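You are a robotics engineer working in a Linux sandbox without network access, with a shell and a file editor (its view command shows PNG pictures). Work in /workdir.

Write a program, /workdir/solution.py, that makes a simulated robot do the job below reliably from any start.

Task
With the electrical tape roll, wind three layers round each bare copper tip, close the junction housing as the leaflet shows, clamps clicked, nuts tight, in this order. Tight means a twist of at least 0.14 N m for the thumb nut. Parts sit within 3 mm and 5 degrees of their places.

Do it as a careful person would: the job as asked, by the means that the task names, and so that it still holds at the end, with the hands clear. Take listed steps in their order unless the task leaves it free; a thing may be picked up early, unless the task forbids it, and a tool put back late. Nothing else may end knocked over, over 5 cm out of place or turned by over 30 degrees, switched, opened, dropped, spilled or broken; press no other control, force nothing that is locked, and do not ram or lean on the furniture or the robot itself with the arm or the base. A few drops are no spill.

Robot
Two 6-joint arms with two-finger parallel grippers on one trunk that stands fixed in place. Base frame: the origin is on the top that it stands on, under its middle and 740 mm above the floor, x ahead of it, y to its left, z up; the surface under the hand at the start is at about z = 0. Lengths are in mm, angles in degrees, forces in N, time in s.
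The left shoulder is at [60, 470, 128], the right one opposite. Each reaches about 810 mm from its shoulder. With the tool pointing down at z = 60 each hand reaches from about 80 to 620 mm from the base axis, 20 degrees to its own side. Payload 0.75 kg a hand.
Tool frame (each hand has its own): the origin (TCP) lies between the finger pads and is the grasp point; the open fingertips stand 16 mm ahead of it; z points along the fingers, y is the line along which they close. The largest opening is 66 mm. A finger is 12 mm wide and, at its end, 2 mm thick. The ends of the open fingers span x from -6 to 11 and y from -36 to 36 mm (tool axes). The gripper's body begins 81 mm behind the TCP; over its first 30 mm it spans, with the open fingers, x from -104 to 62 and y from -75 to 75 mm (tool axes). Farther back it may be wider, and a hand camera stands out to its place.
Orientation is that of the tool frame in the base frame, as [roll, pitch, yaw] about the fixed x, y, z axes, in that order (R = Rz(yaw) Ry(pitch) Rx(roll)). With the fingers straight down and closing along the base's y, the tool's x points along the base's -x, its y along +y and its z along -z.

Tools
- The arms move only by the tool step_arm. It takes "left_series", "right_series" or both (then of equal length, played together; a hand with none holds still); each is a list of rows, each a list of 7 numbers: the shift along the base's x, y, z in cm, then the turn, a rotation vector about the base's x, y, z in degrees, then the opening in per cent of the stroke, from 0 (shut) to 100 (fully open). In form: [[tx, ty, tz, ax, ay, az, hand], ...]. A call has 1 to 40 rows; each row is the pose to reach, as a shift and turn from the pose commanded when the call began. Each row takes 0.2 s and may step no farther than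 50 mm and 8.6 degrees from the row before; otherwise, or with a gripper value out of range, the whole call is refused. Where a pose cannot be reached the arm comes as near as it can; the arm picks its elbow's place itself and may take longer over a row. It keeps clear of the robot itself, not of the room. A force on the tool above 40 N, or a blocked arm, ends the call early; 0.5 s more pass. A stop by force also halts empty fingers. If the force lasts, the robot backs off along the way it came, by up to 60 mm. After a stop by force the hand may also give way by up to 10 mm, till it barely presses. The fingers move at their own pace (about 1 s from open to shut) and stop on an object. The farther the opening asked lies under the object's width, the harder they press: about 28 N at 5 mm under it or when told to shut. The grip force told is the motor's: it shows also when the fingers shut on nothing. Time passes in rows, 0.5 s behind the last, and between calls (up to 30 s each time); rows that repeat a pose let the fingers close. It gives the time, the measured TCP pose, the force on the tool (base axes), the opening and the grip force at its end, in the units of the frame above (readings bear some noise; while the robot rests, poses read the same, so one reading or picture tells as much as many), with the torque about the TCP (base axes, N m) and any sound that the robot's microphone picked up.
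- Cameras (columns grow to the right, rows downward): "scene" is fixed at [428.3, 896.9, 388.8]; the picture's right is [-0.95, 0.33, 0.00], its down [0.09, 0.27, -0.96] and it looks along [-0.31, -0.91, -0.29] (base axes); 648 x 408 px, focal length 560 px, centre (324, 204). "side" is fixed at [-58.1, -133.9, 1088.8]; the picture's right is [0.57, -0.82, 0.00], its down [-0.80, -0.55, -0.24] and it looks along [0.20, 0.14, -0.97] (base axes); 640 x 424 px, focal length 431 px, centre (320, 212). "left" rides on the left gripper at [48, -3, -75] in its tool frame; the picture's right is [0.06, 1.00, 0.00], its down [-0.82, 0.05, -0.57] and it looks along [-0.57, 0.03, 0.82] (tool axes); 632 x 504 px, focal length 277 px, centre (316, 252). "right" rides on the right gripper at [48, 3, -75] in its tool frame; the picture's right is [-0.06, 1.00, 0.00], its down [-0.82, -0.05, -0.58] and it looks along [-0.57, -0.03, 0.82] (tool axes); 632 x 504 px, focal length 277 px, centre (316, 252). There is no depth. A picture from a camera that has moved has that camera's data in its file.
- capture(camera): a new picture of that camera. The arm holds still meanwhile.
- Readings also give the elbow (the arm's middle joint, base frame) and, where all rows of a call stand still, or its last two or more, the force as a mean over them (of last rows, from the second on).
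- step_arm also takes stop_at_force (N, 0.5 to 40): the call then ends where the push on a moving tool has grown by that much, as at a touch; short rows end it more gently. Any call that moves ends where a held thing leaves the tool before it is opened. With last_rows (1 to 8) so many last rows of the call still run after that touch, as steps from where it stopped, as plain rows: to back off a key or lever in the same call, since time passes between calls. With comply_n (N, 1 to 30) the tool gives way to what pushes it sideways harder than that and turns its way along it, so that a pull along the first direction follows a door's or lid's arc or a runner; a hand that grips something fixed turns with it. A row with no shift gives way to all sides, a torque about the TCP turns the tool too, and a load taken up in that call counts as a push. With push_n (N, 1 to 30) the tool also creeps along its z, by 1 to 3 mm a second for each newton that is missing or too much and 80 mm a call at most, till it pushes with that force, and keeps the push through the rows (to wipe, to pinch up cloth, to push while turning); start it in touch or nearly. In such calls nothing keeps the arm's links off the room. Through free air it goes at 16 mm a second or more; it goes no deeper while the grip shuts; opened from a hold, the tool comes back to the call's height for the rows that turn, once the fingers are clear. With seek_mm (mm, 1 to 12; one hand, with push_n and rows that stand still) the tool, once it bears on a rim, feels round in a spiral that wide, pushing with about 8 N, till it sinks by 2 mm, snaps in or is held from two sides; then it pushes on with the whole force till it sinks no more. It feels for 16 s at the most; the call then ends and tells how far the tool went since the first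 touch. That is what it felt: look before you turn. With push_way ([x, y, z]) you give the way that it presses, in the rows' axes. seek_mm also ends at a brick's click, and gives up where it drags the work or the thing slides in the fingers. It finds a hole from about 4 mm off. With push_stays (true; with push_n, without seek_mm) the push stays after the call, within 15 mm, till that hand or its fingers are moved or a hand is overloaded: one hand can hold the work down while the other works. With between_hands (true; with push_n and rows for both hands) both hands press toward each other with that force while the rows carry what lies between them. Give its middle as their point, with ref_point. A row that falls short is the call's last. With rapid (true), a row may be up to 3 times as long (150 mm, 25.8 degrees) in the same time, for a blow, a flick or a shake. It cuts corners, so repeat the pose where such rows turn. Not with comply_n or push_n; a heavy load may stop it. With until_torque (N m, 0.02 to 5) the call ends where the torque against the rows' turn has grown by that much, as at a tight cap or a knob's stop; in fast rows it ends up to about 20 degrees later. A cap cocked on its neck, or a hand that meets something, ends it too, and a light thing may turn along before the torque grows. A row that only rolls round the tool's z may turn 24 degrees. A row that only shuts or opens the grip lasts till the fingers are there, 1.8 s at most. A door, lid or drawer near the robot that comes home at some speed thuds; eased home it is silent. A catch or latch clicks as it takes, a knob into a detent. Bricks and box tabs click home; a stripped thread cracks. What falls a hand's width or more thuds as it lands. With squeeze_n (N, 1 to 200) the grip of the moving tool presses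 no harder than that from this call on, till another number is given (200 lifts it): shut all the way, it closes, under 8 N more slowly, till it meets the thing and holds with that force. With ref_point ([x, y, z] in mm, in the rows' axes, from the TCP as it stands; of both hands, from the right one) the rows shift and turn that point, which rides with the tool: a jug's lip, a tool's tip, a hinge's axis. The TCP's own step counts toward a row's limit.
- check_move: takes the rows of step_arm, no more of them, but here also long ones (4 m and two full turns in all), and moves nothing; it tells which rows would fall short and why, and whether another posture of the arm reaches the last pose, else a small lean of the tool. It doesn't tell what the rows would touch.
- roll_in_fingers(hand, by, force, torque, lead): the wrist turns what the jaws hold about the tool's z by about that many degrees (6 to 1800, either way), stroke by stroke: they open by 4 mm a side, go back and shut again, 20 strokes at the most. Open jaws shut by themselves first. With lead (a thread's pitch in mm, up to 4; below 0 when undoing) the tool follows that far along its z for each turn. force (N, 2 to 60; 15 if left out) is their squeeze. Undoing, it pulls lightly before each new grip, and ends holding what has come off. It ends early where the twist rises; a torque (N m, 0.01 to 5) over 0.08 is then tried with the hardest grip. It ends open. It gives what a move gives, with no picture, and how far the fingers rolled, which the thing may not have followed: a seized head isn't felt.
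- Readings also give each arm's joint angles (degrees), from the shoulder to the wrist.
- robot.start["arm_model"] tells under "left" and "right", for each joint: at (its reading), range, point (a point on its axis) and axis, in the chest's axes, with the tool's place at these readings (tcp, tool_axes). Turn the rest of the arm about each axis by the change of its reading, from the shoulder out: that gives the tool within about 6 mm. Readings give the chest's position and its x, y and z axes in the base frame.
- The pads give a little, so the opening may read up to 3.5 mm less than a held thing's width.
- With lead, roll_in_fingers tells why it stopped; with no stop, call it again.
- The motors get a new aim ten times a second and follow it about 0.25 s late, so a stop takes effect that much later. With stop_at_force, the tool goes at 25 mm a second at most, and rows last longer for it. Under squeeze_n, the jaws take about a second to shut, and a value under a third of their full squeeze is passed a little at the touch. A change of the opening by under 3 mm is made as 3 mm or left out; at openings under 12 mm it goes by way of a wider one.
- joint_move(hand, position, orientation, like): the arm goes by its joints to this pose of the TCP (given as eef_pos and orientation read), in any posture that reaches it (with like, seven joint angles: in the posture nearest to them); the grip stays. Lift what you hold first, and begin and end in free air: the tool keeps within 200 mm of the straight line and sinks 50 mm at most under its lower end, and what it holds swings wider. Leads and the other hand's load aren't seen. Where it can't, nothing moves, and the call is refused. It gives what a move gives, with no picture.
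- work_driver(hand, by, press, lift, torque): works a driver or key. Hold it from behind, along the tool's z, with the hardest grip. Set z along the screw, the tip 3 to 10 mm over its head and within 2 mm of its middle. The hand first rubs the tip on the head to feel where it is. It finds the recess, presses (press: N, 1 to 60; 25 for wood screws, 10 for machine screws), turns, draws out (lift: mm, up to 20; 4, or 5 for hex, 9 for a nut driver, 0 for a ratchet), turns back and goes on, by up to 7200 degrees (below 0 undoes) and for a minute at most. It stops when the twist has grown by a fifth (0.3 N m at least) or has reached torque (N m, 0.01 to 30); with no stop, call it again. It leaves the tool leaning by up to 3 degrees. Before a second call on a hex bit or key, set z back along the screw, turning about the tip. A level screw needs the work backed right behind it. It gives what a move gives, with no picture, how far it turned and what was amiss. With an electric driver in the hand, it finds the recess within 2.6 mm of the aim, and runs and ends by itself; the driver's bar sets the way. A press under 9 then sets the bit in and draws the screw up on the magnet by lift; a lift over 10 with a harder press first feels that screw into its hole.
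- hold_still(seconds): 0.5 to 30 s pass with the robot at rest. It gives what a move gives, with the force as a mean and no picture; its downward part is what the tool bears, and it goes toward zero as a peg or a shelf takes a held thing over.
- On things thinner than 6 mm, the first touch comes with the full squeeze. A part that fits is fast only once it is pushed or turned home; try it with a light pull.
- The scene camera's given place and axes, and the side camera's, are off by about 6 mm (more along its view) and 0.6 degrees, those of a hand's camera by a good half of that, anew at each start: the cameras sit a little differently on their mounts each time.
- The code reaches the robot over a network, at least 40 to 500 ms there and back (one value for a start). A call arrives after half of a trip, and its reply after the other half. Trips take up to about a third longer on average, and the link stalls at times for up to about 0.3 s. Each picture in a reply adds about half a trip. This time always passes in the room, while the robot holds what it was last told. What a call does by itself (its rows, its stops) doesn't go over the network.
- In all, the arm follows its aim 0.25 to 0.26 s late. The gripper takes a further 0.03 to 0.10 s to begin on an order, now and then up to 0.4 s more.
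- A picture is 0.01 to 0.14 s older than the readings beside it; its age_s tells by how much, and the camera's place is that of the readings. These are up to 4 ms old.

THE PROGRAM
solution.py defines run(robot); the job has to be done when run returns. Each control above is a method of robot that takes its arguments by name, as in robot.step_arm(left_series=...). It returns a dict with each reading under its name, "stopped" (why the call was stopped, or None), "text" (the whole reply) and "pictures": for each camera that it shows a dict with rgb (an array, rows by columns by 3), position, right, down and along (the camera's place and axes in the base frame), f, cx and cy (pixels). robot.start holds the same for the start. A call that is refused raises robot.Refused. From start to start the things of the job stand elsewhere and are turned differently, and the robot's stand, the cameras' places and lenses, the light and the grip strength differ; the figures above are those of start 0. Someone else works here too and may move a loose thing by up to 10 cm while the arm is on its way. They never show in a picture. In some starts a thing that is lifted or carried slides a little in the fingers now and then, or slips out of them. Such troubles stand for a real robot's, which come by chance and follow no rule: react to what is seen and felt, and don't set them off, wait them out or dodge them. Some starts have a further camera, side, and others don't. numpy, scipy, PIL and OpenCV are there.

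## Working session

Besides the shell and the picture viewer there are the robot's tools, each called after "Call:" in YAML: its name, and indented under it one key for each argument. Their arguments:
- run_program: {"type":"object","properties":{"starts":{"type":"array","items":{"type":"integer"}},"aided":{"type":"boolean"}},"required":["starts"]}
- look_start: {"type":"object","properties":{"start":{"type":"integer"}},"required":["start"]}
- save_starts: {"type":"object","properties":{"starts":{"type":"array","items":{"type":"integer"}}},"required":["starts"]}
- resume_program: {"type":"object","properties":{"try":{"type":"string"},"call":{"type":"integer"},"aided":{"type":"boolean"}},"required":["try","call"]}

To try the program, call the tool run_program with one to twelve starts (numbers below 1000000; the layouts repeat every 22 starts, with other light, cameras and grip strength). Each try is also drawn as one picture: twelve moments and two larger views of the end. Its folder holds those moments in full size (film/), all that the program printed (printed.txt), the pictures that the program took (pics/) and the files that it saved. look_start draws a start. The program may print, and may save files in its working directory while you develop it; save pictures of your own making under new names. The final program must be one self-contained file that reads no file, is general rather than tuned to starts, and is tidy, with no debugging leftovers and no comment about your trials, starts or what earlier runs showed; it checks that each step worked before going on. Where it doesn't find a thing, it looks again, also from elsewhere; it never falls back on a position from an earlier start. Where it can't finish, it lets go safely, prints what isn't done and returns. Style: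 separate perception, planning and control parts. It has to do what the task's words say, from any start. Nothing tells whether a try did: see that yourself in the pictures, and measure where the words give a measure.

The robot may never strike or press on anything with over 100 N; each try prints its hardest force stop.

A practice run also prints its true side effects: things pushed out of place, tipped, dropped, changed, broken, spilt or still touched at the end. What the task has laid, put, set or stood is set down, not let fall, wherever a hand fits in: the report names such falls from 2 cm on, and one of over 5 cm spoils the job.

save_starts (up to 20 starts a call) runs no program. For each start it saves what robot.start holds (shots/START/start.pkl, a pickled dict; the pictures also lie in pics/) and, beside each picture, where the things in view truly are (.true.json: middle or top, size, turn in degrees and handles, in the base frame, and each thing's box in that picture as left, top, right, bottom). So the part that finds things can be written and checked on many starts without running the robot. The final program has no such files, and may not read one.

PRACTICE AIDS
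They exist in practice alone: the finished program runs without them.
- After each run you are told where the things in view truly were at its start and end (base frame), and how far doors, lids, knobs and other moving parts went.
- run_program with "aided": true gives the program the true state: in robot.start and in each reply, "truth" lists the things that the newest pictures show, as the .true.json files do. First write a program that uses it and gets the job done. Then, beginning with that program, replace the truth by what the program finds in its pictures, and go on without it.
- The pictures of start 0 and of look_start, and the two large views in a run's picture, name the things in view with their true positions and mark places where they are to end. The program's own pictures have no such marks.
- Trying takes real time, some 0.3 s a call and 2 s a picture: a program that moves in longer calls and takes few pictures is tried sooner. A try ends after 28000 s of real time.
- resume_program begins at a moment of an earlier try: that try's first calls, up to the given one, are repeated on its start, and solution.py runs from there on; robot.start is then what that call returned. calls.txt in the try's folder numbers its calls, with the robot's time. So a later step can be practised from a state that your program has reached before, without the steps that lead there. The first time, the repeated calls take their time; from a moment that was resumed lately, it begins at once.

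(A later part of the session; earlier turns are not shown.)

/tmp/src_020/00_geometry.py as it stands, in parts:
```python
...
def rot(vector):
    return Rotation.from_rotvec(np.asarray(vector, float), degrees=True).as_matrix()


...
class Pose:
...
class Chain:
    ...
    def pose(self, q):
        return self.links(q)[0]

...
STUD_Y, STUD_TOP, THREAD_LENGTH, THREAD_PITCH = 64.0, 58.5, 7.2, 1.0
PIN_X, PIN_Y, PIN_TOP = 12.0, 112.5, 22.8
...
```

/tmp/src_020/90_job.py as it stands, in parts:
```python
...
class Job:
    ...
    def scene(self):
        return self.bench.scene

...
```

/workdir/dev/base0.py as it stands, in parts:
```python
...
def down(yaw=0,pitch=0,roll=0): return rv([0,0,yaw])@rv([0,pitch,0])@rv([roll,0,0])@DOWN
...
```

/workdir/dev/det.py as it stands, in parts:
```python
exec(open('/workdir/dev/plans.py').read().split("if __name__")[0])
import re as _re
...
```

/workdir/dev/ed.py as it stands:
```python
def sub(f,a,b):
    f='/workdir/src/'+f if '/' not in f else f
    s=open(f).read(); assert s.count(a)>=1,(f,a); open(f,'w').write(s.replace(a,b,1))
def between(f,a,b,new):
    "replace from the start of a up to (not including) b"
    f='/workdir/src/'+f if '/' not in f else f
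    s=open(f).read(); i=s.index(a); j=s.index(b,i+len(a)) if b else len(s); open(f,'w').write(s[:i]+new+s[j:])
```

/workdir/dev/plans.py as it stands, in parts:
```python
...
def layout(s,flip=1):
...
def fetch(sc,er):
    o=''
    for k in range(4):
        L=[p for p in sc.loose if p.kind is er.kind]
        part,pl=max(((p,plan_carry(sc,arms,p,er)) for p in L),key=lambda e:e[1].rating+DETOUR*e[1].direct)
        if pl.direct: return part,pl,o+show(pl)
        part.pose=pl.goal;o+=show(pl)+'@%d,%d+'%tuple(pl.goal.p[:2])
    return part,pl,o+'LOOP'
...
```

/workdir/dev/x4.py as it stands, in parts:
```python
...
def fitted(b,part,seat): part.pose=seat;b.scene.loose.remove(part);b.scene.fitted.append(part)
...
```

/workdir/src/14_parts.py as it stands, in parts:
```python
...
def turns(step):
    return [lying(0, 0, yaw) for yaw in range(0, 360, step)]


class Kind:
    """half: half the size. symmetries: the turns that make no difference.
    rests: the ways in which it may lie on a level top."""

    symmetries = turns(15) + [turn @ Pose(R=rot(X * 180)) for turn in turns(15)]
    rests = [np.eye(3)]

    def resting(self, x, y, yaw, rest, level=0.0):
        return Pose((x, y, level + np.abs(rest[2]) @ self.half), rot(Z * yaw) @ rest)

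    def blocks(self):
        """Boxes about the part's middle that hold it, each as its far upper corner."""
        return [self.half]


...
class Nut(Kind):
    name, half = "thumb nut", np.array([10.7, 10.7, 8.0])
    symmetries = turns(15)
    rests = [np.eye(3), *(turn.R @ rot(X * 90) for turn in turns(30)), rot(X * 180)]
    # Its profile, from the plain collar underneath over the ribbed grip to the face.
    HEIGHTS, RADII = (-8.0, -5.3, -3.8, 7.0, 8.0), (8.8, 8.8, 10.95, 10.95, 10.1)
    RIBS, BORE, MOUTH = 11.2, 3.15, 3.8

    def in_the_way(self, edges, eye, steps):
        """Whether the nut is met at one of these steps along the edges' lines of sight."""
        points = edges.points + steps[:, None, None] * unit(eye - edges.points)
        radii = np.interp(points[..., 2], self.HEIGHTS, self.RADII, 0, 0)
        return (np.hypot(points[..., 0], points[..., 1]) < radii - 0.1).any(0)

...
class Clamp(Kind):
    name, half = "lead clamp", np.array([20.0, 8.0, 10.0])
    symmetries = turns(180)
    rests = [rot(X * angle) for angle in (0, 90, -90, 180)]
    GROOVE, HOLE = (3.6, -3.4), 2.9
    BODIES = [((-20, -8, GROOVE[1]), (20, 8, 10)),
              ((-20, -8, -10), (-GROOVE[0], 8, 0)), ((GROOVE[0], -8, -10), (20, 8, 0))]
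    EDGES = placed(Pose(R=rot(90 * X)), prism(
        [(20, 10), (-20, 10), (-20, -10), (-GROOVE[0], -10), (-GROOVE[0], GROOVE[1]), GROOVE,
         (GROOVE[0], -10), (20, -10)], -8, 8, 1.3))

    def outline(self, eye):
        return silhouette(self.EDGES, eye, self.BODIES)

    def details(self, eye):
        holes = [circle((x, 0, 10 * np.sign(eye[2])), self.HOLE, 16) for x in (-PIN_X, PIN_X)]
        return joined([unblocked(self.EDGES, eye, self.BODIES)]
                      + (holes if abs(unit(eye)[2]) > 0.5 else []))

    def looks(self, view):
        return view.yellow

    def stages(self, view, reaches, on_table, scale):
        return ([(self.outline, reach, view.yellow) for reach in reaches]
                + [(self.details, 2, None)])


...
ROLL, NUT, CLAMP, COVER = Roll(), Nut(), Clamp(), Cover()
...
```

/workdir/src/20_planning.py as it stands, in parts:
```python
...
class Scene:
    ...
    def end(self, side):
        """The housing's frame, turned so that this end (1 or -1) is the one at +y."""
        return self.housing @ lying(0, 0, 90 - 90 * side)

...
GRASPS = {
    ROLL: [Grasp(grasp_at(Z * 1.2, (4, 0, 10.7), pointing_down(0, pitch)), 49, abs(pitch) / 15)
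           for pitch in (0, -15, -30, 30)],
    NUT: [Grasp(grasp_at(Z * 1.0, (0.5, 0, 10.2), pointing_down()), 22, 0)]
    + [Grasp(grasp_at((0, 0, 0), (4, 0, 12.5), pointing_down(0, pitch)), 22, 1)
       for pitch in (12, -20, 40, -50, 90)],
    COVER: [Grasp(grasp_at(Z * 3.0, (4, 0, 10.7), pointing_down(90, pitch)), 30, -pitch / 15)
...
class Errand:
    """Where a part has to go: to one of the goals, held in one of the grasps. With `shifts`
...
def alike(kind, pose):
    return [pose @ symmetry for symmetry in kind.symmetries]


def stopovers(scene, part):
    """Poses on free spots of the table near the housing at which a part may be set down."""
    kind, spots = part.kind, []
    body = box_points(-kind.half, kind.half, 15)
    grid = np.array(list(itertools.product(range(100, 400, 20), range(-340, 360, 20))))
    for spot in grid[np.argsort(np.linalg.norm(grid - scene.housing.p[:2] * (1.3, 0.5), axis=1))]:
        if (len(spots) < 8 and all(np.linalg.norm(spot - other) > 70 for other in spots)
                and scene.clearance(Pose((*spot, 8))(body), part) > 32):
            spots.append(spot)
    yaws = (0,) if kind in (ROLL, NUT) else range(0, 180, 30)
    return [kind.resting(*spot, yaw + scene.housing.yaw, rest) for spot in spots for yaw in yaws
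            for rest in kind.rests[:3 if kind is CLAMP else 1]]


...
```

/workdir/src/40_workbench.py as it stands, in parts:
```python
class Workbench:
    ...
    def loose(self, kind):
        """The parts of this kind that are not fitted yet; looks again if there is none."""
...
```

```bash
cd /workdir && cat src/40_workbench.py
```

```text
class Workbench:
    """Both arms and the scene: looking, travelling, picking up and setting down."""

    WANTED = {ROLL: 1, CLAMP: 2, COVER: 1, NUT: 2}

    def __init__(self, robot):
        self.arms = [Arm(robot, "left", 1), Arm(robot, "right", -1)]
        self.scene, self.has_bearings = None, False
        self.homes = {}         # for each kind, where a part of it was first picked up
        self.viewpoints = itertools.cycle((0, 30, -20))

    # ---- Moving about

    @staticmethod
    def survey_pose(arm, y):
        return Pose((200, arm.side * y, 250), pointing_down(-90 * arm.side))

    def park_pose(self, arm):
        return self.survey_pose(arm, 400)

    def travel(self, arm, goal, within=None):
        """Bring one hand to a pose by a clear way, with the other hand parked."""
        for other in self.arms:
            if other is not arm and other.miss(self.park_pose(other)) > 30:
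                self.route(other, self.park_pose(other))
        self.route(arm, goal, within)

    def route(self, arm, goal, within=None):
        route = [goal]
        if self.scene:
            points, ignore = hand_points(arm.gap), None
            if arm.held:
                part, half = arm.held.part, arm.held.part.kind.half
                points = np.vstack([points, arm.held.in_tool(box_points(-half, half, 12))])
                ignore = part
            route = plan_route(self.scene, arm, arm.pose, goal, points, ignore)
        for pose in route:
            if pose is goal or arm.miss(pose) > 8:
                arm.move(pose, 130 if arm.held else 220, within if pose is goal else None)

    def park(self):
        for arm in sorted(self.arms, key=lambda each: each.pose.p[2]):
            self.route(arm, self.park_pose(arm))

    # ---- Looking

    def sweep(self, arm, offset):
        views = []
        for y in (590, 470, 350, 230, 110, 0):
            self.travel(arm, self.survey_pose(arm, y + abs(offset)).shifted(X * offset))
            views.append(arm.look())
        return views

    def get_bearings(self):
        """Calibrate cameras and arms, and find the housing and the loose parts."""
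        self.scene, offset = None, next(self.viewpoints)
        for arm in sorted(self.arms, key=lambda each: -each.side * each.pose.p[1]):
            arm.errors = ArmErrors(arm.chain)
            arm.anchor()
            self.route(arm, self.park_pose(arm))
        views = {arm: self.sweep(arm, offset) for arm in self.arms}
        for arm in self.arms:
            mount, fit = fit_mount(views[arm])
            if fit.support < 0.74:
                raise Trouble(f"the {arm.name} camera does not show its fingers")
            arm.mount = mount
        found = [(*find_housing(arm.update(view)), arm, view)
                 for arm in self.arms for view in views[arm][2:]]
        found.sort(key=lambda each: -each[0])
        if found[0][0] < 0.35:
            raise Trouble("the housing is not in sight")
        self.scene = Scene(found[0][1])
        for score, _, arm, view in found:
            if score > 0.3:
                arm.sight_housing(arm.update(view), self.scene.housing)
        for arm in self.arms[::-1]:
            self.calibrate(arm)
        left, right = (arm.errors.shoulder() for arm in self.arms)
        middle = np.mean([arm.chain.shoulder for arm in self.arms], axis=0)
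        change = lying(*middle[:2]) @ lying(*(left + right)[:2] / 2, bearing(left - right) - 90).inv()
        self.scene.housing = change @ self.scene.housing
        for arm in self.arms:
            arm.errors.change_frame(change)
        self.take_stock([arm.update(view) for arm in self.arms for view in views[arm]])
        self.has_bearings = True

    def calibrate(self, arm):
        """Look at the housing from several sides and heights."""
        seen = 0
        for x, y, z, yaw, pitch in ((50, 50, 170, 20, 10), (10, 40, 150, -20, -14),
                                    (20, 110, 150, -60, 20), (-10, 110, 145, -110, 0),
                                    (0, 190, 130, -90, -25)):
            goal = Pose(self.scene.housing.p + (x, y * arm.side, z),
                        pointing_down(yaw * arm.side, pitch))
            goal = max((goal.shifted(Y * arm.side * nearer) for nearer in range(0, 81, 10)),
                       key=lambda pose: min(arm.margin(pose), 6))
            self.travel(arm, goal)
            seen += arm.sight_housing(arm.look(), self.scene.housing)
        if seen < 3:
            raise Trouble(f"the {arm.name} camera does not make out the housing")

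    def take_stock(self, views):
        """Set the scene's loose parts, and its map of the rest, by these views."""
        scene = self.scene
        sightings = sorted((each for view in views for each in detect_parts(view, scene.level_at)),
                           key=lambda each: -each.score)
        scene.loose = []
        for _, kind, pose in sightings:
            known = sum(part.kind is kind for part in scene.fitted + scene.loose)
            if known < self.WANTED[kind] and scene.is_free(pose):
                scene.loose.append(Part(kind, pose))
        scene.table = TableMap()
        for view in views:
            for part in scene.loose:
                hide_part(view, part.kind, part.pose, 8)
            for pose, half in scene.solids():
                view.hide(view.camera.inv()(pose(box_points(half * (-1, -1, 0), half, 1000))), 6)
            scene.table.add(view)
        scene.table.settle()

    def loose(self, kind):
        """The parts of this kind that are not fitted yet; looks again if there is none."""
        for looks_left in (2, 1, 0):
            parts = [part for part in self.scene.loose if part.kind is kind]
            if parts:
                return parts
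            if looks_left:
                self.look_again()
        raise Trouble(f"no loose {kind.name} is in sight")

    def look_again(self):
        """Take stock anew, from other places than the last time."""
        views, offset = [], next(self.viewpoints)
        for arm in self.arms:
            self.travel(arm, self.park_pose(arm))
            arm.grip(arm.STROKE)
            views += self.sweep(arm, offset)
        self.take_stock(views)

    def sight_housing(self, arm):
        view = arm.look()
        arm.sight_housing(view, self.scene.housing, self.scene.covered)
        return view

    def track(self, arm, part):
        """Measure a part from close by; whether it lies about as it was thought to."""
        view = arm.look()
        seen = sight_part(view, part.kind, part.pose)
        if seen.score < 0.25 or any(
                rival.score > 1.08 * seen.score and np.linalg.norm(rival.pose.p - seen.pose.p) < 12
                for rival in detect_parts(view, self.scene.level_at)):
            return False
        part.pose = seen.pose
        return True

    def find_nearby(self, arm, part):
        """Look for a part anew from where the hand is; whether it is in sight."""
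        for _, kind, pose in detect_parts(arm.look(), self.scene.level_at):
            if kind is part.kind and self.scene.is_free(pose, part):
                part.pose = pose
                return True
        return False

    def look_at_held(self, arm, housing=True):
        """Measure how the held part sits in the fingers, and where the housing is."""
        view, held = arm.look(), arm.held
        axes = np.kron(np.eye(2), view.tool.R)
        (pose, fit), (slid, slid_fit) = (
            fit_part(view, held.part.kind, view.tool @ held.as_taken,
                     axes @ spread_of(*sigmas) @ axes.T, on_table=False)
            for sigmas in ((1.5, 0.5, 0.6, 1.5, 2, 1.5), (5, 1, 5, 3, 8, 3)))
        if slid_fit.support > max(0.6, fit.support + 0.12) and slid_fit.count > 30:
            arm.held = held._replace(in_tool=view.tool.inv() @ slid, as_taken=view.tool.inv() @ slid)
        elif fit.support > 0.55 and fit.count > 30:
            arm.held = held._replace(in_tool=view.tool.inv() @ pose)
        if housing:
            hide_part(view, held.part.kind, arm.carried)
            arm.sight_housing(view, self.scene.housing, self.scene.covered)
        return view

    def measure_fitted(self, arm, part):
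        """The pose in which a fitted part is seen near its own, or None."""
        view = arm.look()
        pose, fit = fit_part(view, part.kind, part.pose, spread_of(2, 2, 2.5, 1.5, 1.5, 2),
                             on_table=False)
        return pose if fit.support > 0.35 and fit.count > 25 else None

    def confirm(self, arm, part):
        """Make sure from above a fitted part that it sits in its place."""
        start = arm.pose
        for lift in (0, 25, 50):
            if lift:
                arm.move(start.shifted(Z * lift), 60)
                self.sight_housing(arm)
            pose = self.measure_fitted(arm, part)
            if pose and part.sits_at(pose):
                return pose
        self.scene.fitted.remove(part)
        raise Trouble(f"the {part.kind.name} does not sit in its place")

    # ---- Picking up and setting down

    def pick(self, part, plan):
        """Take a part as planned. Returns False if it is no longer there."""
        arm, grasp, part.pose = plan.arm, plan.grasp, plan.start
        opening = min(grasp.width + PLAY, arm.STROKE)
        aside = backing_off(arm, part.pose @ grasp.tool, opening)

        def above(height):
            return (part.pose @ grasp.tool).shifted(aside + Z * height)

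        arm.grip(opening)
        self.travel(arm, above(HOVER), within=3)
        if not self.track(arm, part) or np.linalg.norm(part.pose.p - plan.start.p) > 20:
            return False
        arm.move(above(24), 50, within=1)
        if not self.track(arm, part):
            return False
        arm.move(above(7), 50, within=0.7)
        arm.settle(above(0))
        if aside.any():
            arm.go(part.pose @ grasp.tool, 15, touching=True)
        arm.grip(0, squeeze_n=200)
        if abs(arm.gap + 1.5 - grasp.width) > 4:
            self.let_go(arm, opening)
            return False
        self.homes.setdefault(part.kind, part.pose)
        in_tool = arm.pose.inv() @ part.pose
        in_tool.p[1] = grasp.tool.inv().p[1]
        arm.held = Held(part, grasp, in_tool, in_tool, arm.gap)
        if aside.any():
            arm.go(arm.pose.shifted(aside + Z * 6), 20, touching=True)
        arm.go(arm.pose.shifted(Z * 25), 50)
        self.look_at_held(arm, housing=False)
        return True

    def let_go(self, arm, opening=None):
        """Open the fingers and lift the hand straight up."""
        opening, arm.held = opening or min(arm.gap + PLAY, arm.STROKE), None
        arm.grip(opening)
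        arm.go(arm.pose.shifted(Z * HOVER), 60)

    def set_down(self, arm, goal):
        part = arm.held.part
        goal = goal.shifted(backing_off(arm, arm.placing(goal), min(arm.gap + PLAY, arm.STROKE)))
        self.travel(arm, arm.placing(goal).shifted(Z * 25), within=3)
        self.look_at_held(arm)
        arm.move(arm.placing(goal).shifted(Z * 7), 50, within=1)
        arm.sink(arm.placing(goal), 6)
        part.pose = Pose((*arm.carried.p[:2], goal.p[2]), goal.R)
        self.let_go(arm)

    def set_down_at_one_of(self, arm, poses):
        """Set the held part down where the hand has most room; False if it has none."""
        rating, pose = best_pose(self.scene, arm, arm.held.part, arm.held.grasp, poses)
        if rating > -2:
            self.set_down(arm, pose)
        return rating > -2

    def put_aside(self, arm):
        part = arm.held.part
        spots = [pose for spot in stopovers(self.scene, part) for pose in alike(part.kind, spot)]
        if not self.set_down_at_one_of(arm, spots):
            raise Trouble(f"no free spot for the {part.kind.name}")

    def free_hands(self):
        """Set down what a hand holds, and draw both hands back from the work."""
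        for arm in self.arms:
            if arm.held:
                if arm.pose.p[2] < 150:
                    arm.go(arm.pose.shifted(Z * HOVER), 50, touching=True)
                self.put_aside(arm)
            elif arm.pose.p[2] < 120:
                self.let_go(arm)
        self.park()

    def fetch(self, errand):
        """Take a loose part so that it can go to the errand's goal, if need be by way of free
        spots. Returns the arm that holds it and the goal."""
        misses = 0
        for _ in range(12):
            part, plan = max(((part, plan_carry(self.scene, self.arms, part, errand))
                              for part in self.loose(errand.kind)),
                             key=lambda each: each[1].rating + DETOUR * each[1].direct)
            if plan.rating < -2:
                raise Trouble(f"no room to take the {errand.kind.name}")
            if not self.pick(part, plan):
                misses += 1
                if misses % 4 == 0 or not self.find_nearby(plan.arm, part):
                    self.look_again()
            elif plan.direct:
                return plan.arm, plan.goal
            else:
                self.set_down(plan.arm, plan.goal)
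        raise Trouble(f"could not get hold of the {errand.kind.name}")

    # ---- Fitting

    def align(self, arm, goal, within=0.6):
        """Bring the held part to a pose in free air, by sight."""
        for _ in range(3):
            arm.move(arm.placing(goal), 40, within)
            self.look_at_held(arm)
            if arm.miss(arm.placing(goal)) < within + 0.3:
                return

    def lower_onto(self, arm, touch, depth):
        """Lower the held part to the pose at which it meets its pins, and that much further."""
        self.align(arm, touch.shifted(Z * 7), 1.2)
        arm.move(arm.placing(touch.shifted(Z * 3)), 20, within=0.7)
        arm.go(arm.placing(touch.shifted(-Z * depth)), 15, touching=True)

    def slip_on(self, arm, seat, pins):
        """Slip the held part over pins of this height, down to its seat."""
        def on_top():
            return arm.carried.p[2] > seat.p[2] + pins - 4

        touch = seat.shifted(Z * pins)
        self.travel(arm, arm.placing(touch.shifted(Z * 22)), within=2)
        self.look_at_held(arm)
        for _ in range(4):
            self.lower_onto(arm, touch, 8)
            if on_top():
                arm.press(5, 2)
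            if on_top():
                arm.press(8, 1, seek_mm=4)
            if not on_top():
                arm.sink(arm.placing(seat), 4)
                if arm.carried.p[2] < seat.p[2] + 4:
                    return
            arm.go(arm.placing(touch.shifted(Z * 12)), 20, touching=True)
        raise Trouble(f"the {arm.held.part.kind.name} does not go onto its pins")

    def count_as_fitted(self, part, pose):
        def others(parts):
            return [each for each in parts if each is not part and (
                each.kind is not part.kind or np.linalg.norm(each.pose.p - pose.p) > 15)]

        part.pose = pose
        self.scene.loose, self.scene.fitted = others(self.scene.loose), others(self.scene.fitted)
        self.scene.fitted.append(part)

    def part_at(self, kind, seat):
        """The part of this kind that is known to sit at this seat, or None."""
        for part in self.scene.fitted + self.scene.loose:
            if part.kind is kind and any(map(part.sits_at, alike(kind, seat))):
                self.count_as_fitted(part, seat)
                return part
        return None

    def press_on(self, part, force):
        """Press on the top of a fitted part with shut fingers."""
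        arm, tool = plan_press(self.scene, self.arms, part.pose(Z * part.kind.half))
        arm.grip(arm.STROKE)
        self.travel(arm, tool.shifted(Z * 25), within=2)
        tool = tool.shifted((self.confirm(arm, part).p - part.pose.p) * (1, 1, 0))
        arm.grip(0)
        arm.move(tool.shifted(Z * 5), 40, within=1)
        arm.press(force, 3.6)
        arm.go(arm.pose.shifted(Z * HOVER), 40)
        arm.grip(arm.STROKE)
        self.confirm(arm, part)
```

```bash
cd /workdir && cat src/90_job.py; cat dev/x0.py dev/x12.py dev/head.py build.sh dev/rep.sh
```

```text
# ======================================================================================
# The job
# ======================================================================================

class Job:
    """The steps of the job. Each one checks its result, and can be begun anew after a trouble."""

    ATTEMPTS = 4
    LAYERS, OVERLAP = 3, 0.5        # turns of tape
    TAPE_OVERHANG = 2.0             # by which the tape is wider than the copper, on each side
    TEAR_OFF = (90.0, 140.0)        # the lifts that tear the tape
    STROKE_START, STROKE = -150.0, 300.0        # of the last joint, when it turns a nut
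    TIGHT, SURELY_TIGHT = 0.27, 0.42            # N m as read, the joint's friction included

    def __init__(self, robot):
        self.bench, self.refusal = Workbench(robot), robot.Refused
        self.begun_nuts = {}        # for each end, the arm that went to its stud and the nut's pose

    @property
    def scene(self):
        return self.bench.scene

    def steps(self):
        ends = {1: "left", -1: "right"}
        return ([("finding the housing and the parts", self.bench.get_bearings)]
                + [(f"taping the {ends[side]} tip", partial(self.tape, side)) for side in ends]
                + [("putting the roll back", self.put_roll_back)]
                + [(f"bending the {ends[side]} joint", partial(self.bend, side)) for side in ends]
                + [(f"the {ends[side]} clamp", partial(self.clamp, side)) for side in ends]
                + [("the cover", self.cover)]
                + [(f"the {ends[side]} nut", partial(self.nut, side)) for side in ends])

    def attempt(self, name, step):
        """Do a step; after a trouble free the hands, look again and begin it anew."""
        for again in range(self.ATTEMPTS):
            try:
                if again and self.bench.has_bearings:
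                    self.bench.free_hands()
                    self.bench.look_again()
                step()
                return True
            except (Trouble, self.refusal) as trouble:
                print(f"Trouble with {name}: {trouble}")
        return False

    # ---- Tape

    def holder(self):
        return next((arm for arm in self.bench.arms if arm.held), None)

    def tape(self, side):
        arm = self.holder()
        errand = taping_errand(self.scene, (1, -1))
        if not arm:
            arm, _ = self.bench.fetch(errand)
        _, level = best_pose(self.scene, arm, arm.held.part, arm.held.grasp, errand.goals,
                             errand.shifts)
        tip = Pose(copper(self.scene, side), level.R)
        start = touching_side(arm, arm.placing(tip), tip.p)
        for _ in range(2):
            self.stick_on(arm, tip, start)
            arm.tether = tip.p
            try:
                covered = self.wind(arm, self.scene.end(side), tip, start)
            finally:
                arm.tether = None
                for rise in self.TEAR_OFF if arm.held else ():
                    arm.go(lifted(arm, arm.pose, rise), 70, touching=True)
            if covered:
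                return
        raise Trouble("the tape does not cover the copper")

    def stick_on(self, arm, tip, start):
        """Press the roll's rim on the copper."""
        outward = heading(start)
        self.bench.travel(arm, arm.placing(tip.shifted(ORBIT * outward + Z * 40)), within=3)
        self.bench.look_at_held(arm)
        self.bench.align(arm, tip.shifted((ROLL.half[0] + 12) * outward), 0.8)
        arm.go(arm.placing(tip.shifted((ROLL.half[0] - 1) * outward)), 12, touching=True)

    def wind(self, arm, end, tip, start):
        """Circle the tip until both ends of the copper have had their layers.
        Returns whether the tape is seen to cover it."""
        def swing(angles):
            stopped = arm.follow([arm.placing(tip.shifted(ORBIT * heading(a))) for a in angles])
            if stopped:
                raise Trouble(f"the roll was held up: {stopped}")

        for _ in range(3):
            swing([start] * 2)
        layers = np.zeros(2)
        for angle in range(15, 360 * (self.LAYERS + 2), 15):
            swing(start - angle + np.array([10, 5, 0]))
            too_high = arm.carried.p[2] - tip.p[2]
            layers += (np.array([too_high, -too_high]) < self.TAPE_OVERHANG) * 15 / 360
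            if layers.min() >= self.LAYERS + self.OVERLAP:
                return True
            if angle % 90 == 0:
                view = self.bench.look_at_held(arm)
                if angle == 720 and bare_copper(view, end):
                    return False
        return layers.min() >= self.LAYERS

    def put_roll_back(self):
        bench, arm, home = self.bench, self.holder(), self.bench.homes[ROLL]
        if arm and not bench.set_down_at_one_of(arm, [home]):
            if not bench.set_down_at_one_of(arm, alike(ROLL, home)):
                bench.put_aside(arm)
        roll = bench.loose(ROLL)[0]
        if np.linalg.norm(roll.pose.p - home.p) > 15:
            bench.set_down(*bench.fetch(Errand(ROLL, alike(ROLL, home))))

    # ---- Joints, clamps and cover

    def bend(self, side):
        """Push a joint over into the box, with the hand of its own side."""
        bench, end = self.bench, self.scene.end(side)
        arm = next(arm for arm in bench.arms if arm.side == side)
        poses = [pusher(end, side, angle) for angle in np.linspace(-14, 103, 32)]
        arm.grip(arm.STROKE)
        bench.travel(arm, poses[0].shifted(Z * 60))
        bench.sight_housing(arm)
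        arm.grip(0)
        arm.move(poses[0], 50, within=1.5)
        bench.sight_housing(arm)
        arm.move(poses[0], 50, within=1.5)
        arm.follow(poses[1:], touching=True)
        arm.go(arm.pose.shifted(Z * 60), 50)
        arm.grip(arm.STROKE)
        if (joint_angle(bench.sight_housing(arm), end) or 0) < 78:
            raise Trouble("the joint does not lie flat")
        self.scene.upright.discard(side)

    def put_on(self, kind, seat, pins):
        """Fetch a part, slip it over its pins and leave it there."""
        bench = self.bench
        arm, seat = bench.fetch(Errand(kind, alike(kind, seat)))
        part = arm.held.part
        for each in bench.arms:
            each.sounds.clear()
        bench.slip_on(arm, seat, pins)
        bench.let_go(arm)
        bench.count_as_fitted(part, seat)
        bench.confirm(arm, part)
        return part

    def clamp(self, side):
        seat = self.scene.end(side) @ Pose((0, PIN_Y, BOARD[2] + CLAMP.half[2]))
        part = self.bench.part_at(CLAMP, seat) or self.put_on(CLAMP, seat, PIN_TOP - BOARD[2])
        for _ in range(2):
            self.bench.press_on(part, 30)
            if any(re.search("snap|click", sound) for arm in self.bench.arms for sound in arm.sounds):
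                return
        raise Trouble("the clamp does not click")

    def cover(self):
        bench, seat = self.bench, self.scene.housing @ Pose(Z * (BOX[2] + COVER.half[2]))
        if bench.part_at(COVER, seat):
            return
        # The cover hides the housing, so the empty hand takes its bearings there beforehand.
        plan = plan_carry(self.scene, bench.arms, bench.loose(COVER)[0],
                          Errand(COVER, alike(COVER, seat)))
        if plan.direct and plan.rating > 0:
            plan.arm.grip(plan.arm.STROKE)
            bench.travel(plan.arm, (plan.goal @ plan.grasp.tool).shifted(Z * 14), within=2)
            bench.sight_housing(plan.arm)
        self.put_on(COVER, seat, STUD_TOP - BOX[2])

    # ---- Nuts

    def nut(self, side):
        bench = self.bench
        part = side in self.begun_nuts and self.nut_on_stud(*self.begun_nuts[side])
        if not part:
            top = self.scene.end(side) @ Pose((0, STUD_Y, STUD_TOP + NUT.half[2]))
            arm, top = bench.fetch(Errand(NUT, alike(NUT, top), GRASPS[NUT][:1]))
            part = arm.held.part
            self.begun_nuts[side] = arm, min((top @ turn for turn in turns(5)), key=lambda pose: abs(
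                arm.chain.joints(arm.placing(pose))[5] - self.STROKE_START))
            self.start_thread(*self.begun_nuts[side])
        arm, top = self.begun_nuts[side]
        arm.held = None
        bench.count_as_fitted(part, top.shifted(-Z * 2))
        self.run_down(arm, part, top)
        bench.let_go(arm, 40)
        part.pose = top.shifted(-Z * THREAD_LENGTH)
        bench.confirm(arm, part)

    def nut_on_stud(self, arm, top):
        """The nut that an earlier attempt has left on this stud, or None."""
        part = Part(NUT, top.shifted(-Z * THREAD_LENGTH / 2))
        arm.grip(45)
        self.bench.travel(arm, (top @ GRASPS[NUT][0].tool).shifted(Z * 22), within=2)
        self.bench.sight_housing(arm)
        return part if self.bench.measure_fitted(arm, part) else None

    def start_thread(self, arm, top):
        """Turn the held nut onto its stud until it stands a light pull."""
        self.bench.travel(arm, arm.placing(top.shifted(Z * 35)), within=2)
        self.bench.look_at_held(arm)
        for _ in range(3):
            self.bench.lower_onto(arm, top, 3)
            arm.roll(self.STROKE, 60)
            before = arm.pose
            arm.go(before.shifted(Z * 8), 20, touching=True)
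            if arm.pose.p[2] < before.p[2] + 4:
                arm.go(before, 20, touching=True)
                return
            arm.go(before.shifted(Z * 20), 30)
            arm.roll(-self.STROKE, 110)
        raise Trouble("the nut does not take the thread")

    def regrip(self, arm, part, squeeze):
        """Open, turn back and take the nut anew where it is seen."""
        arm.grip(32)
        arm.roll(self.STROKE_START - arm.q[5], 115)
        seen = self.bench.measure_fitted(arm, part) or part.pose
        part.pose = part.pose.shifted(Z * (seen.p[2] - part.pose.p[2]) / 2)
        arm.move(grasp_at((*seen.p[:2], part.pose.p[2]), (2, 0, 10.5),
                          pointing_down(arm.pose.yaw + 180)), 20, within=1.2)
        arm.grip(0, squeeze_n=squeeze)

    def run_down(self, arm, part, top):
        """Turn the nut stroke by stroke with a light grip, and tighten it where it stops."""
        seat = top.p[2] - THREAD_LENGTH
        for _ in range(14):
            self.regrip(arm, part, 12)
            before = arm.q[5]
            stopped = arm.roll(self.STROKE, 75, until_torque=0.06)
            sunk = THREAD_PITCH * (arm.q[5] - before) / 360
            part.pose = part.pose.shifted(-Z * min(sunk, part.pose.p[2] - seat))
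            height = part.pose.p[2] - seat
            if height < (2.5 if stopped else 0.1) and self.tighten(arm, part):
                return
        raise Trouble("the nut does not come down")

    def tighten(self, arm, part):
        """Turn the nut on in small steps with the hardest grip, until the twist is high or the
        nut's corners force the jaws open. Returns whether that came about."""
        self.regrip(arm, part, 200)
        narrowest, hardest = arm.gap, 0.0
        for _ in range(25):
            arm.roll(3, 15)
            narrowest = min(narrowest, arm.gap)
            hardest = max(hardest, -arm.moment @ arm.reading.R[:, 2])
            forced_open = arm.gap > narrowest + 0.8
            if hardest > (self.TIGHT if forced_open else self.SURELY_TIGHT):
                return True
        return False


def run(robot):
    job = Job(robot)
    steps = job.steps()
    for done, (name, step) in enumerate(steps):
        if not job.attempt(name, step):
            print("Not done:", ", ".join(name for name, _ in steps[done:]))
            break
    else:
        print("All steps are done.")
    job.attempt("drawing the hands back", job.bench.free_hands)
_tighten=Job.tighten
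def tighten(self,arm,part):
    q=len(CALLS);r=_tighten(self,arm,part)
    note('TIGHTEN',r,'z',part.pose.p[2].round(1),[round(float(-c[4][2]*-1),2) for c in CALLS[q:]][-12:],tr('nut',arm.name));return r
Job.tighten=tighten
WANT=(0,1,4,5,9,10)
def tape(self,side):
    b=self.bench;rng=np.random.default_rng(int(abs(b.loose(NUT)[0].pose.p[0])))
    self.scene.upright={1,-1}
    for part in list(b.loose(NUT)):
        spots=stopovers(self.scene,part)
        goals=[p for s in spots[:5] for yaw in rng.uniform(0,180,2) for p in alike(NUT,NUT.resting(*s.p[:2],yaw,NUT.rests[1]))]
        plan=plan_carry(self.scene,b.arms,part,Errand(NUT,goals))
        if plan.direct and plan.rating>0 and b.pick(part,plan): b.set_down(plan.arm,plan.goal)
    b.look_again()
Job.tape=tape
def run_down(self, arm, part, top):
    self.regrip(arm, part, 12)
Job.run_down=run_down
Workbench.confirm0=Workbench.confirm
Workbench.confirm=lambda s,a,p: None if p.kind is NUT else s.confirm0(a,p)


# ---- development harness
import pickle, time, traceback, sys, resource
np.set_printoptions(suppress=True, linewidth=170, precision=1)
TRUTH=[None];LOG=[];TRACE=[];B=[None];CALLS=[];JOB=[None];AIDED=[False]
def note(*a): TRACE.append(' '.join(str(x) for x in a))
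def caller(skip=('look','play','send','follow','go','move','sight_housing','wrapped','route','<genexpr>')):
    f=sys._getframe(2);o=[]
    while f and len(o)<2:
        if f.f_code.co_name not in skip: o.append(f.f_code.co_name)
        f=f.f_back
    return '<'.join(o)
_look=Arm.look
def look(self,tag=''):
    v=_look(self);H=B[0].scene.housing if B[0] and B[0].scene else Pose()
    v.entry=dict(hand=self.name,tag=tag or sys._getframe(1).f_code.co_name,by=caller(),rgb=cv2.imencode('.png',v.rgb)[1].tobytes(),f=v.f,cx=v.centre[0]+.5,cy=v.centre[1]+.5,tool=(v.tool.p,v.tool.R),mount=(v.mount.p,v.mount.R),table=np.median(self.table_colours,axis=0),gap=v.gap,q=self.q.copy(),parts=[],housing=None,H=(H.p,H.R))
    v.entry['truth']=TRUTH[0];v.entry['held']=self.held and (self.held.part.kind.name,(self.held.as_taken.p,self.held.as_taken.R))
    LOG.append(v.entry);note('#%d'%(len(LOG)-1),self.name[0],v.entry['by'],self.pose.p,'t',self.reply['clock']);return v
Arm.look=look
_update=Arm.update
def update(self,v):
    v=_update(self,v)
    if hasattr(v,'entry'): v.entry.update(tool=(v.tool.p,v.tool.R),mount=(v.mount.p,v.mount.R))
    return v
Arm.update=update
_take=Arm.take_readings
def take(self,reply):
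    _take(self,reply)
    known=('head pan','clock','left_','right_','left joints','right joints','chest','stops so far')
    extra=[l for l in reply['text'].split('\n') if l.strip() and not l.startswith(known)] if 'pictures' not in reply or not reply['pictures'] else []
    CALLS.append((self.name,reply['clock'],self.q.copy(),self.force,self.moment,self.gap))
    if extra: note('  >>',reply['clock'],self.name[0],' | '.join(extra)[:330])
Arm.take_readings=take
_play=Arm.play
def play(self,twists,**o):
    try: return _play(self,twists,**o)
    finally: note('  .',self.reply['clock'],self.name[0],caller(),len(twists),self.pose.p,'F',self.force,'g',self.gap,o or '')
Arm.play=play
_fp=fit_part
def fit_part(view,kind,guess,spread,on_table=True):
    p,f=_fp(view,kind,guess,spread,on_table)
    if sys._getframe(1).f_code.co_name!='detect_parts':
        note('   fit',kind.name,'' if on_table else 'off',f.x,'%.2f'%f.support,f.count)
        c=view.camera.inv()@p;view.entry['parts'].append((kind.name,c.p,c.R,(guess.p,guess.R),spread,on_table))
    return p,f
_fh=fit_tool_to_housing
def fit_tool_to_housing(view,housing,spread,covered=False):
    f=_fh(view,housing,spread,covered);note('   housing',np.array2string(f.x,precision=2),'%.2f'%f.support,f.count)
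    c=(view.tool.moved(f.x)@view.mount).inv()@housing;view.entry['housing']=(c.p,c.R,f.support,f.count,f.information,spread,covered);return f
_pc=plan_carry
def plan_carry(scene,arms,part,errand):
    t=time.time();p=_pc(scene,arms,part,errand)
    note('plan',part.kind.name,part.pose.p,'->',round(float(p.rating),1),p.arm.name,'direct' if p.direct else 'stop',p.goal and p.goal.p,p.grasp.width,p.start and (p.start@p.grasp.tool).R[:,2],p.goal and (p.goal@p.grasp.tool).R[:,2],'%.1fs'%(time.time()-t))
    return p
def traced(name,fmt=lambda r:r):
    f=globals()[name]
    def wrapped(*a,**k):
        r=f(*a,**k);note('   ',name,fmt(r));return r
    globals()[name]=wrapped
traced('bare_copper');traced('joint_angle')
_stock=Workbench.take_stock
def take_stock(self,views):
    _stock(self,views);note('STOCK H',self.scene.housing.p,round(self.scene.housing.yaw,1),[(p.kind.name,p.pose.p,p.pose.R[2].round()) for p in self.scene.loose])
Workbench.take_stock=take_stock
WIND=[]
_follow=Arm.follow
def follow(self,poses,touching=False,**o):
    q0=self.q;st=self.friction.state.copy();r=_follow(self,poses,touching,**o)
    if self.tether is not None:
        d=self.carried.p-self.tether;e=self.pose.p-poses[-1].p
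        note('   orbit %.0f r %.1f z %.1f'%(bearing(d),np.hypot(*d[:2]),d[2]),'e',e)
        WIND.append(dict(q0=q0,q=self.q,want=self.errors.joints_for(poses[-1]),aim=self.chain.joints(self.aim),sag=self.sag(self.q),lev=self.levers(self.q),d=d,state=st,t=self.reply['clock']))
    return r
Arm.follow=follow
def things(r):
    t=r['truth']; return t if isinstance(t,list) else t['things']
def thing(r,name): return [t for t in things(r) if name in t['name']]
def tr(name,cam='scene'):
    return AIDED[0] and [(t['centre'],t.get('tilt'),t.get('yaw')) for t in thing(B[0].arms[0].robot.capture(camera=cam),name)]
def say(a,tag): note(tag,a.pose.p,'F',a.force,'M',np.array2string(a.moment,precision=2),'gap',a.gap)
def clock(): return max(a.reply['clock'] for a in B[0].arms)
def dump():
    for k in range(0,len(LOG),50): pickle.dump(LOG[k:k+50],open('log_%02d.pkl'%(k//50),'wb'))
    open('trace.txt','w').write('\n'.join(TRACE));pickle.dump(CALLS,open('calls.pkl','wb'));pickle.dump(WIND,open('wind.pkl','wb'))
_steps=Job.steps
def steps(self):
    JOB[0]=self;B[0]=self.bench
    def wrap_step(k,name,step):
        def wrapped():
            note('STEP',name,clock(),time.strftime('%H:%M:%S'),resource.getrusage(0).ru_maxrss//1024,'MB')
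            if k and not any(a.held for a in B[0].arms): checkpoint(str(k))
            try: step()
            except Exception as e: note('TROUBLE',name,repr(e),clock());raise
            finally: open('trace.txt','w').write('\n'.join(TRACE))
        return wrapped
    return [(n,wrap_step(k,n,s)) for k,(n,s) in enumerate(_steps(self)) if k in WANT]
Job.steps=steps
WANT=range(99)
_run=run
class Spy:
    def __init__(s,r): s.r=r
    def __getattr__(s,k): return getattr(s.r,k)
    def capture(s,camera):
        r=s.r.capture(camera=camera)
        if AIDED[0]: TRUTH[0]=things(r)
        return r
def run(robot):
    AIDED[0]='truth' in robot.start
    try: _run(Spy(robot))
    except Exception: print(traceback.format_exc()[-900:])
    finally: dump()
class _P(pickle.Pickler):
    def persistent_id(self,o):
        if B[0] and o is B[0].arms[0].robot: return 'robot'
        if isinstance(o,(type,Kind)) :
            for k,v in globals().items():
                if v is o and (not isinstance(o,type) or o.__module__==__name__): return k
def checkpoint(name):
    for a in B[0].arms: a.reply={k:v for k,v in a.reply.items() if k!='pictures'}
    _P(open('cp_%s.pkl'%name,'wb')).dump(JOB[0].__dict__)
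def restore(robot,path):
    class U(pickle.Unpickler):
        def persistent_load(self,k): return robot if k=='robot' else globals()[k]
    state=U(open(path,'rb')).load()
    for a in state['bench'].arms: a.take_readings(robot.start)
    return state
#!/bin/bash
cd /workdir
if [ -z "$1" ]; then cat src/*.py > solution.py; else cat src/*.py dev/head.py "$@" > solution.py; fi
python -m py_compile solution.py
#!/bin/bash
for d in /workdir/runs/$1*; do echo "== $(basename $d)"; grep "TROUBLE\|>>\|TIGHTEN\|bare_copper True" $d/trace.txt | grep -v "torque grew\|heard: snap$" | sed 's/ (the readings are.*//; s/\[(\[.*//' | cut -c1-170; echo "looks again: $(grep -c STOCK $d/trace.txt) picks: $(grep -c 'look_at_held<pick' $d/trace.txt) presses: $(grep -c "slip_on.*push_n" $d/trace.txt)"; done
```

```bash
cd /workdir && cat dev/ed.py dev/cp.py dev/plans.py && sed -n 1,200p dev/lib.py | head -80; ls runs | tail -20
```

```text
def sub(f,a,b):
    f='/workdir/src/'+f if '/' not in f else f
    s=open(f).read(); assert s.count(a)>=1,(f,a); open(f,'w').write(s.replace(a,b,1))
def between(f,a,b,new):
    "replace from the start of a up to (not including) b"
    f='/workdir/src/'+f if '/' not in f else f
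    s=open(f).read(); i=s.index(a); j=s.index(b,i+len(a)) if b else len(s); open(f,'w').write(s[:i]+new+s[j:])
exec(open('/workdir/dev/lib.py').read())
import time
def restore(run,k):
    class U(pickle.Unpickler):
        def persistent_load(self,k): return None if k=='robot' else globals()[k]
        def find_class(self,m,n): return Exception if n=='Refused' or 'Refused' in n else super().find_class(m,n)
    return U(open(f'/workdir/runs/{run}/cp_{k}.pkl','rb')).load()['bench']
exec(open('/workdir/dev/lib.py').read())
import os,time
OFF=float(os.environ.get('OFF',0))
class FA:
    STROKE=66.1;barred=[]
    def __init__(s,n,side): s.name,s.side,s.chain=n,side,Chain(side);s.errors=s
    def joints_for(s,t,rounds=1): return s.chain.joints(t.shifted(OFF*s.side*Y))
    def margin(s,t): return s.chain.margin(s.chain.joints(t))
arms=[FA('L',1),FA('R',-1)]
def layout(s,flip=1):
    T={}
    for c in('scene','side','left','right'):
        if os.path.exists(f'/workdir/shots/{s}/pics/000_{c}.true.json'):
            for t in truth(s,c): T[(t['name'],tuple(t.get('centre',())))]=t
    h=[t for t in T.values() if t['name']=='junction housing'][0]
    sc=Scene(lying(*h['centre'][:2]))
    for t in T.values():
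        k={'lead clamp':CLAMP,'thumb nut':NUT,'junction cover':COVER,'electrical tape roll':ROLL}.get(t['name'])
        if k: sc.loose.append(Part(k,k.resting(*t['centre'][:2],t['yaw']+90,rot(X*90*flip) if k is CLAMP else np.eye(3))))
    g=TABLE_GRID;sc.table.to_tall=(385-g[0]).astype(np.float32)
    return sc
def show(p): return '%s%.0f/w%d,t%.0f>%.0f'%(p.arm.name,p.rating,p.grasp.width,*[np.degrees(np.arccos(-(x@p.grasp.tool).R[2,2]*.9999)) for x in(p.start,p.goal)]) if p.goal and p.start else 'NONE'
def fetch(sc,er):
    o=''
    for k in range(4):
        L=[p for p in sc.loose if p.kind is er.kind]
        part,pl=max(((p,plan_carry(sc,arms,p,er)) for p in L),key=lambda e:e[1].rating+DETOUR*e[1].direct)
        if pl.direct: return part,pl,o+show(pl)
        part.pose=pl.goal;o+=show(pl)+'@%d,%d+'%tuple(pl.goal.p[:2])
    return part,pl,o+'LOOP'
if __name__=='__main__':
  for s in map(int,sys.argv[1:]):
    t0=time.time();sc=layout(s,1 if s%2 else -1);o=[]
    _,pl,t=fetch(sc,taping_errand(sc,(1,-1)));o.append(t+' y%.0f'%pl.goal.yaw)
    sc.upright=set()
    for kind,seat in[(CLAMP,sc.end(d)@Pose((0,PIN_Y,21.9))) for d in(1,-1)]+[(COVER,sc.housing@Pose(Z*57.6))]+[(NUT,sc.end(d)@Pose((0,STUD_Y,58.9))) for d in(1,-1)]:
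        part,pl,t=fetch(sc,Errand(kind,alike(kind,seat),GRASPS[NUT][:1] if kind is NUT else None));o.append(t);sc.loose.remove(part);part.pose=seat;sc.fitted.append(part)
    print(s,' | '.join(o),'%.0fs'%(time.time()-t0),flush=True)
import sys,glob,types; sys.path.insert(0,'/workdir')
from tools import *
import numpy as np
np.set_printoptions(suppress=True,linewidth=170,precision=2)
for f in sorted(glob.glob('/workdir/src/[0-8]*.py')): exec(compile(open(f).read(),f,'exec'))
def rpose(rd,h): return Pose(rd[h+'_eef_pos'],Rotation.from_euler('xyz',rd[h+'_orientation'],degrees=True).as_matrix())
def campose(p):
    u,_,v=np.linalg.svd(np.column_stack([p['right'],p['down'],p['along']]));return Pose(p['position'],u@v)
def draw(view,pose,edges,z=1,col=(0,255,255),im=None,box=None):
    im=cv2.resize(view.rgb,None,fx=z,fy=z,interpolation=cv2.INTER_CUBIC) if im is None else im
    at=pose(edges.points if hasattr(edges,'points') else edges)
    for u in view.pixels(at)[at[:,2]>5]:
        if np.abs(u).max()<3000: cv2.circle(im,(int(((u[0]+.5)*z-.5)*16),int(((u[1]+.5)*z-.5)*16)),12,col,-1,cv2.LINE_AA,4)
    return im
def views(run):
    o=[]
    D=pickle.load(open(glob.glob(f'/workdir/runs/{run}*/log.pkl')[0],'rb'))
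    T={h:np.median([table_colour(d) for d in D if d['hand']==h][:30] or [np.ones(3)],axis=0) for h in('left','right')}
    for d in D:
        v=View(d,d.get('table',T[d['hand']]),Pose(*d['tool']),Pose(*d['mount']),d['gap'],d['q']);v.hide_fingers();v.tag=d['tag'];v.hand=d['hand'];v.q=d['q'];v.d=d;o.append(v)
    return o
def some(run,idx=None,tags=None):
    D=[d for f in sorted(glob.glob(glob.glob(f'/workdir/runs/{run}*')[0]+'/log*.pkl')) for d in pickle.load(open(f,'rb'))]
    def dec(d):
        if isinstance(d['rgb'],bytes): d['rgb']=cv2.imdecode(np.frombuffer(d['rgb'],np.uint8),1)
        return d
    if 'table' not in D[0]: T={h:np.median([table_colour(d) for d in D if d['hand']==h][:30] or [np.ones(3)],axis=0) for h in('left','right')}
    for i,d in enumerate(D):
        if (idx is None or i in idx) and (tags is None or d['tag'] in tags):
            d=dec(dict(d));v=View(d,d['table'] if 'table' in d else T[d['hand']],Pose(*d['tool']),Pose(*d['mount']),d['gap'],d['q']);v.hide_fingers();v.d=d;v.i=i;v.tag=d['tag'];v.hand=d['hand'];yield v
019_start46
019_start47
019_start50
019_start51
019_start52
019_start58
020_start45
020_start46
020_start47
020_start48
020_start50
020_start51
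020_start52
020_start58
021_start60
021_start61
021_start62
021_start63
021_start64
021_start65
```

```bash
cd /workdir && cp -r src /tmp/src_021 && cat > /tmp/e1.py <<'EOF'
exec(open('/workdir/dev/ed.py').read())
sub('14_parts.py','''    rests: the ways in which it may lie on a level top."""
''','''    rests: the ways in which it may lie on a level top. stops: those in which it is set down."""
''')
sub('14_parts.py','''    rests = [np.eye(3)]

    def resting''','''    rests = stops = [np.eye(3)]

    def resting''')
sub('14_parts.py','''rot(X * 180)]
    # Its profile''','''rot(X * 180)]
    stops = rests[:-1]
    # Its profile''')
sub('14_parts.py','''    rests = [rot(X * angle) for angle in (0, 90, -90, 180)]
''','''    rests = [rot(X * angle) for angle in (0, 90, -90, 180)]
    stops = [turn.R @ rest for turn, rest in itertools.product(turns(30)[:6], rests[:3])]
''')
sub('14_parts.py','''    symmetries = turns(180)
    PLATE''','''    symmetries = turns(180)
    stops = [turn.R for turn in turns(30)[:6]]
    PLATE''')
between('20_planning.py','    yaws = (0,) if kind','\n\ndef plan_carry','''    return [kind.resting(*spot, scene.housing.yaw, stop) for spot in spots for stop in kind.stops]
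''')
sub('20_planning.py','for pitch in (12, -20, 40, -50, 90)]','for pitch in (12, -20, 40, -50, 90, -90, 130, -140, 180)]')
EOF
python /tmp/e1.py && cat > /tmp/t1.py <<'EOF'
import sys
sys.argv=sys.argv[:1]
src=open('/workdir/dev/plans.py').read()
exec(src[:src.index("if __name__")])
rng=np.random.default_rng(0)
for s in (0,3,7,12,16):
  for rest in (NUT.rests[-1],NUT.rests[3],NUT.rests[0]):
    t0=time.time();sc=layout(s);sc.upright=set()
    for kind,seat in[(CLAMP,sc.end(d)@Pose((0,PIN_Y,21.9))) for d in(1,-1)]+[(COVER,sc.housing@Pose(Z*57.6))]:
        part=[p for p in sc.loose if p.kind is kind][0];sc.loose.remove(part);part.pose=seat;sc.fitted.append(part)
    N=[p for p in sc.loose if p.kind is NUT]
    sc.loose.remove(N[1]);N[0].pose=NUT.resting(*N[0].pose.p[:2],rng.uniform(0,360),rest)
    part,pl,t=fetch(sc,Errand(NUT,alike(NUT,sc.end(1)@Pose((0,STUD_Y,66.5))),GRASPS[NUT][:1]))
    print(s,rest[2].round(),t,'%.0fs'%(time.time()-t0),flush=True)
EOF
python /tmp/t1.py
```

```text
0 [ 0.  0. -1.] L7/w22,t40>50@300,160+L9/w22,t40>50@160,220+L11/w22,t1>1 15s
0 [0. 1. 0.] L7/w22,t1>1@300,80+L9/w22,t40>50@160,220+L11/w22,t1>1 15s
0 [0. 0. 1.] L11/w22,t1>1 1s
3 [ 0.  0. -1.] R7/w22,t40>50@200,120+L9/w22,t40>50@320,160+L11/w22,t1>1 15s
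3 [0. 1. 0.] R7/w22,t40>40@280,100+L8/w22,t40>50@320,160+L11/w22,t1>1 14s
3 [0. 0. 1.] R8/w22,t1>1 0s
7 [ 0.  0. -1.] R7/w22,t50>40@300,-160+R9/w22,t40>50@240,-220+R11/w22,t1>1 15s
7 [0. 1. 0.] R7/w22,t50>40@240,-220+R11/w22,t1>1 8s
7 [0. 0. 1.] R11/w22,t1>1 1s
12 [ 0.  0. -1.] R7/w22,t40>50@200,120+L9/w22,t40>50@320,160+L11/w22,t1>1 15s
12 [0. 1. 0.] R7/w22,t1>1@300,-60+L8/w22,t40>50@320,160+L11/w22,t1>1 15s
12 [0. 0. 1.] R11/w22,t1>1 1s
16 [ 0.  0. -1.] R7/w22,t50>40@300,-160+R9/w22,t40>50@240,-220+R11/w22,t1>1 15s
16 [0. 1. 0.] R7/w22,t1>1@300,-160+R9/w22,t40>50@240,-220+R11/w22,t1>1 15s
16 [0. 0. 1.] R11/w22,t1>1 1s
```

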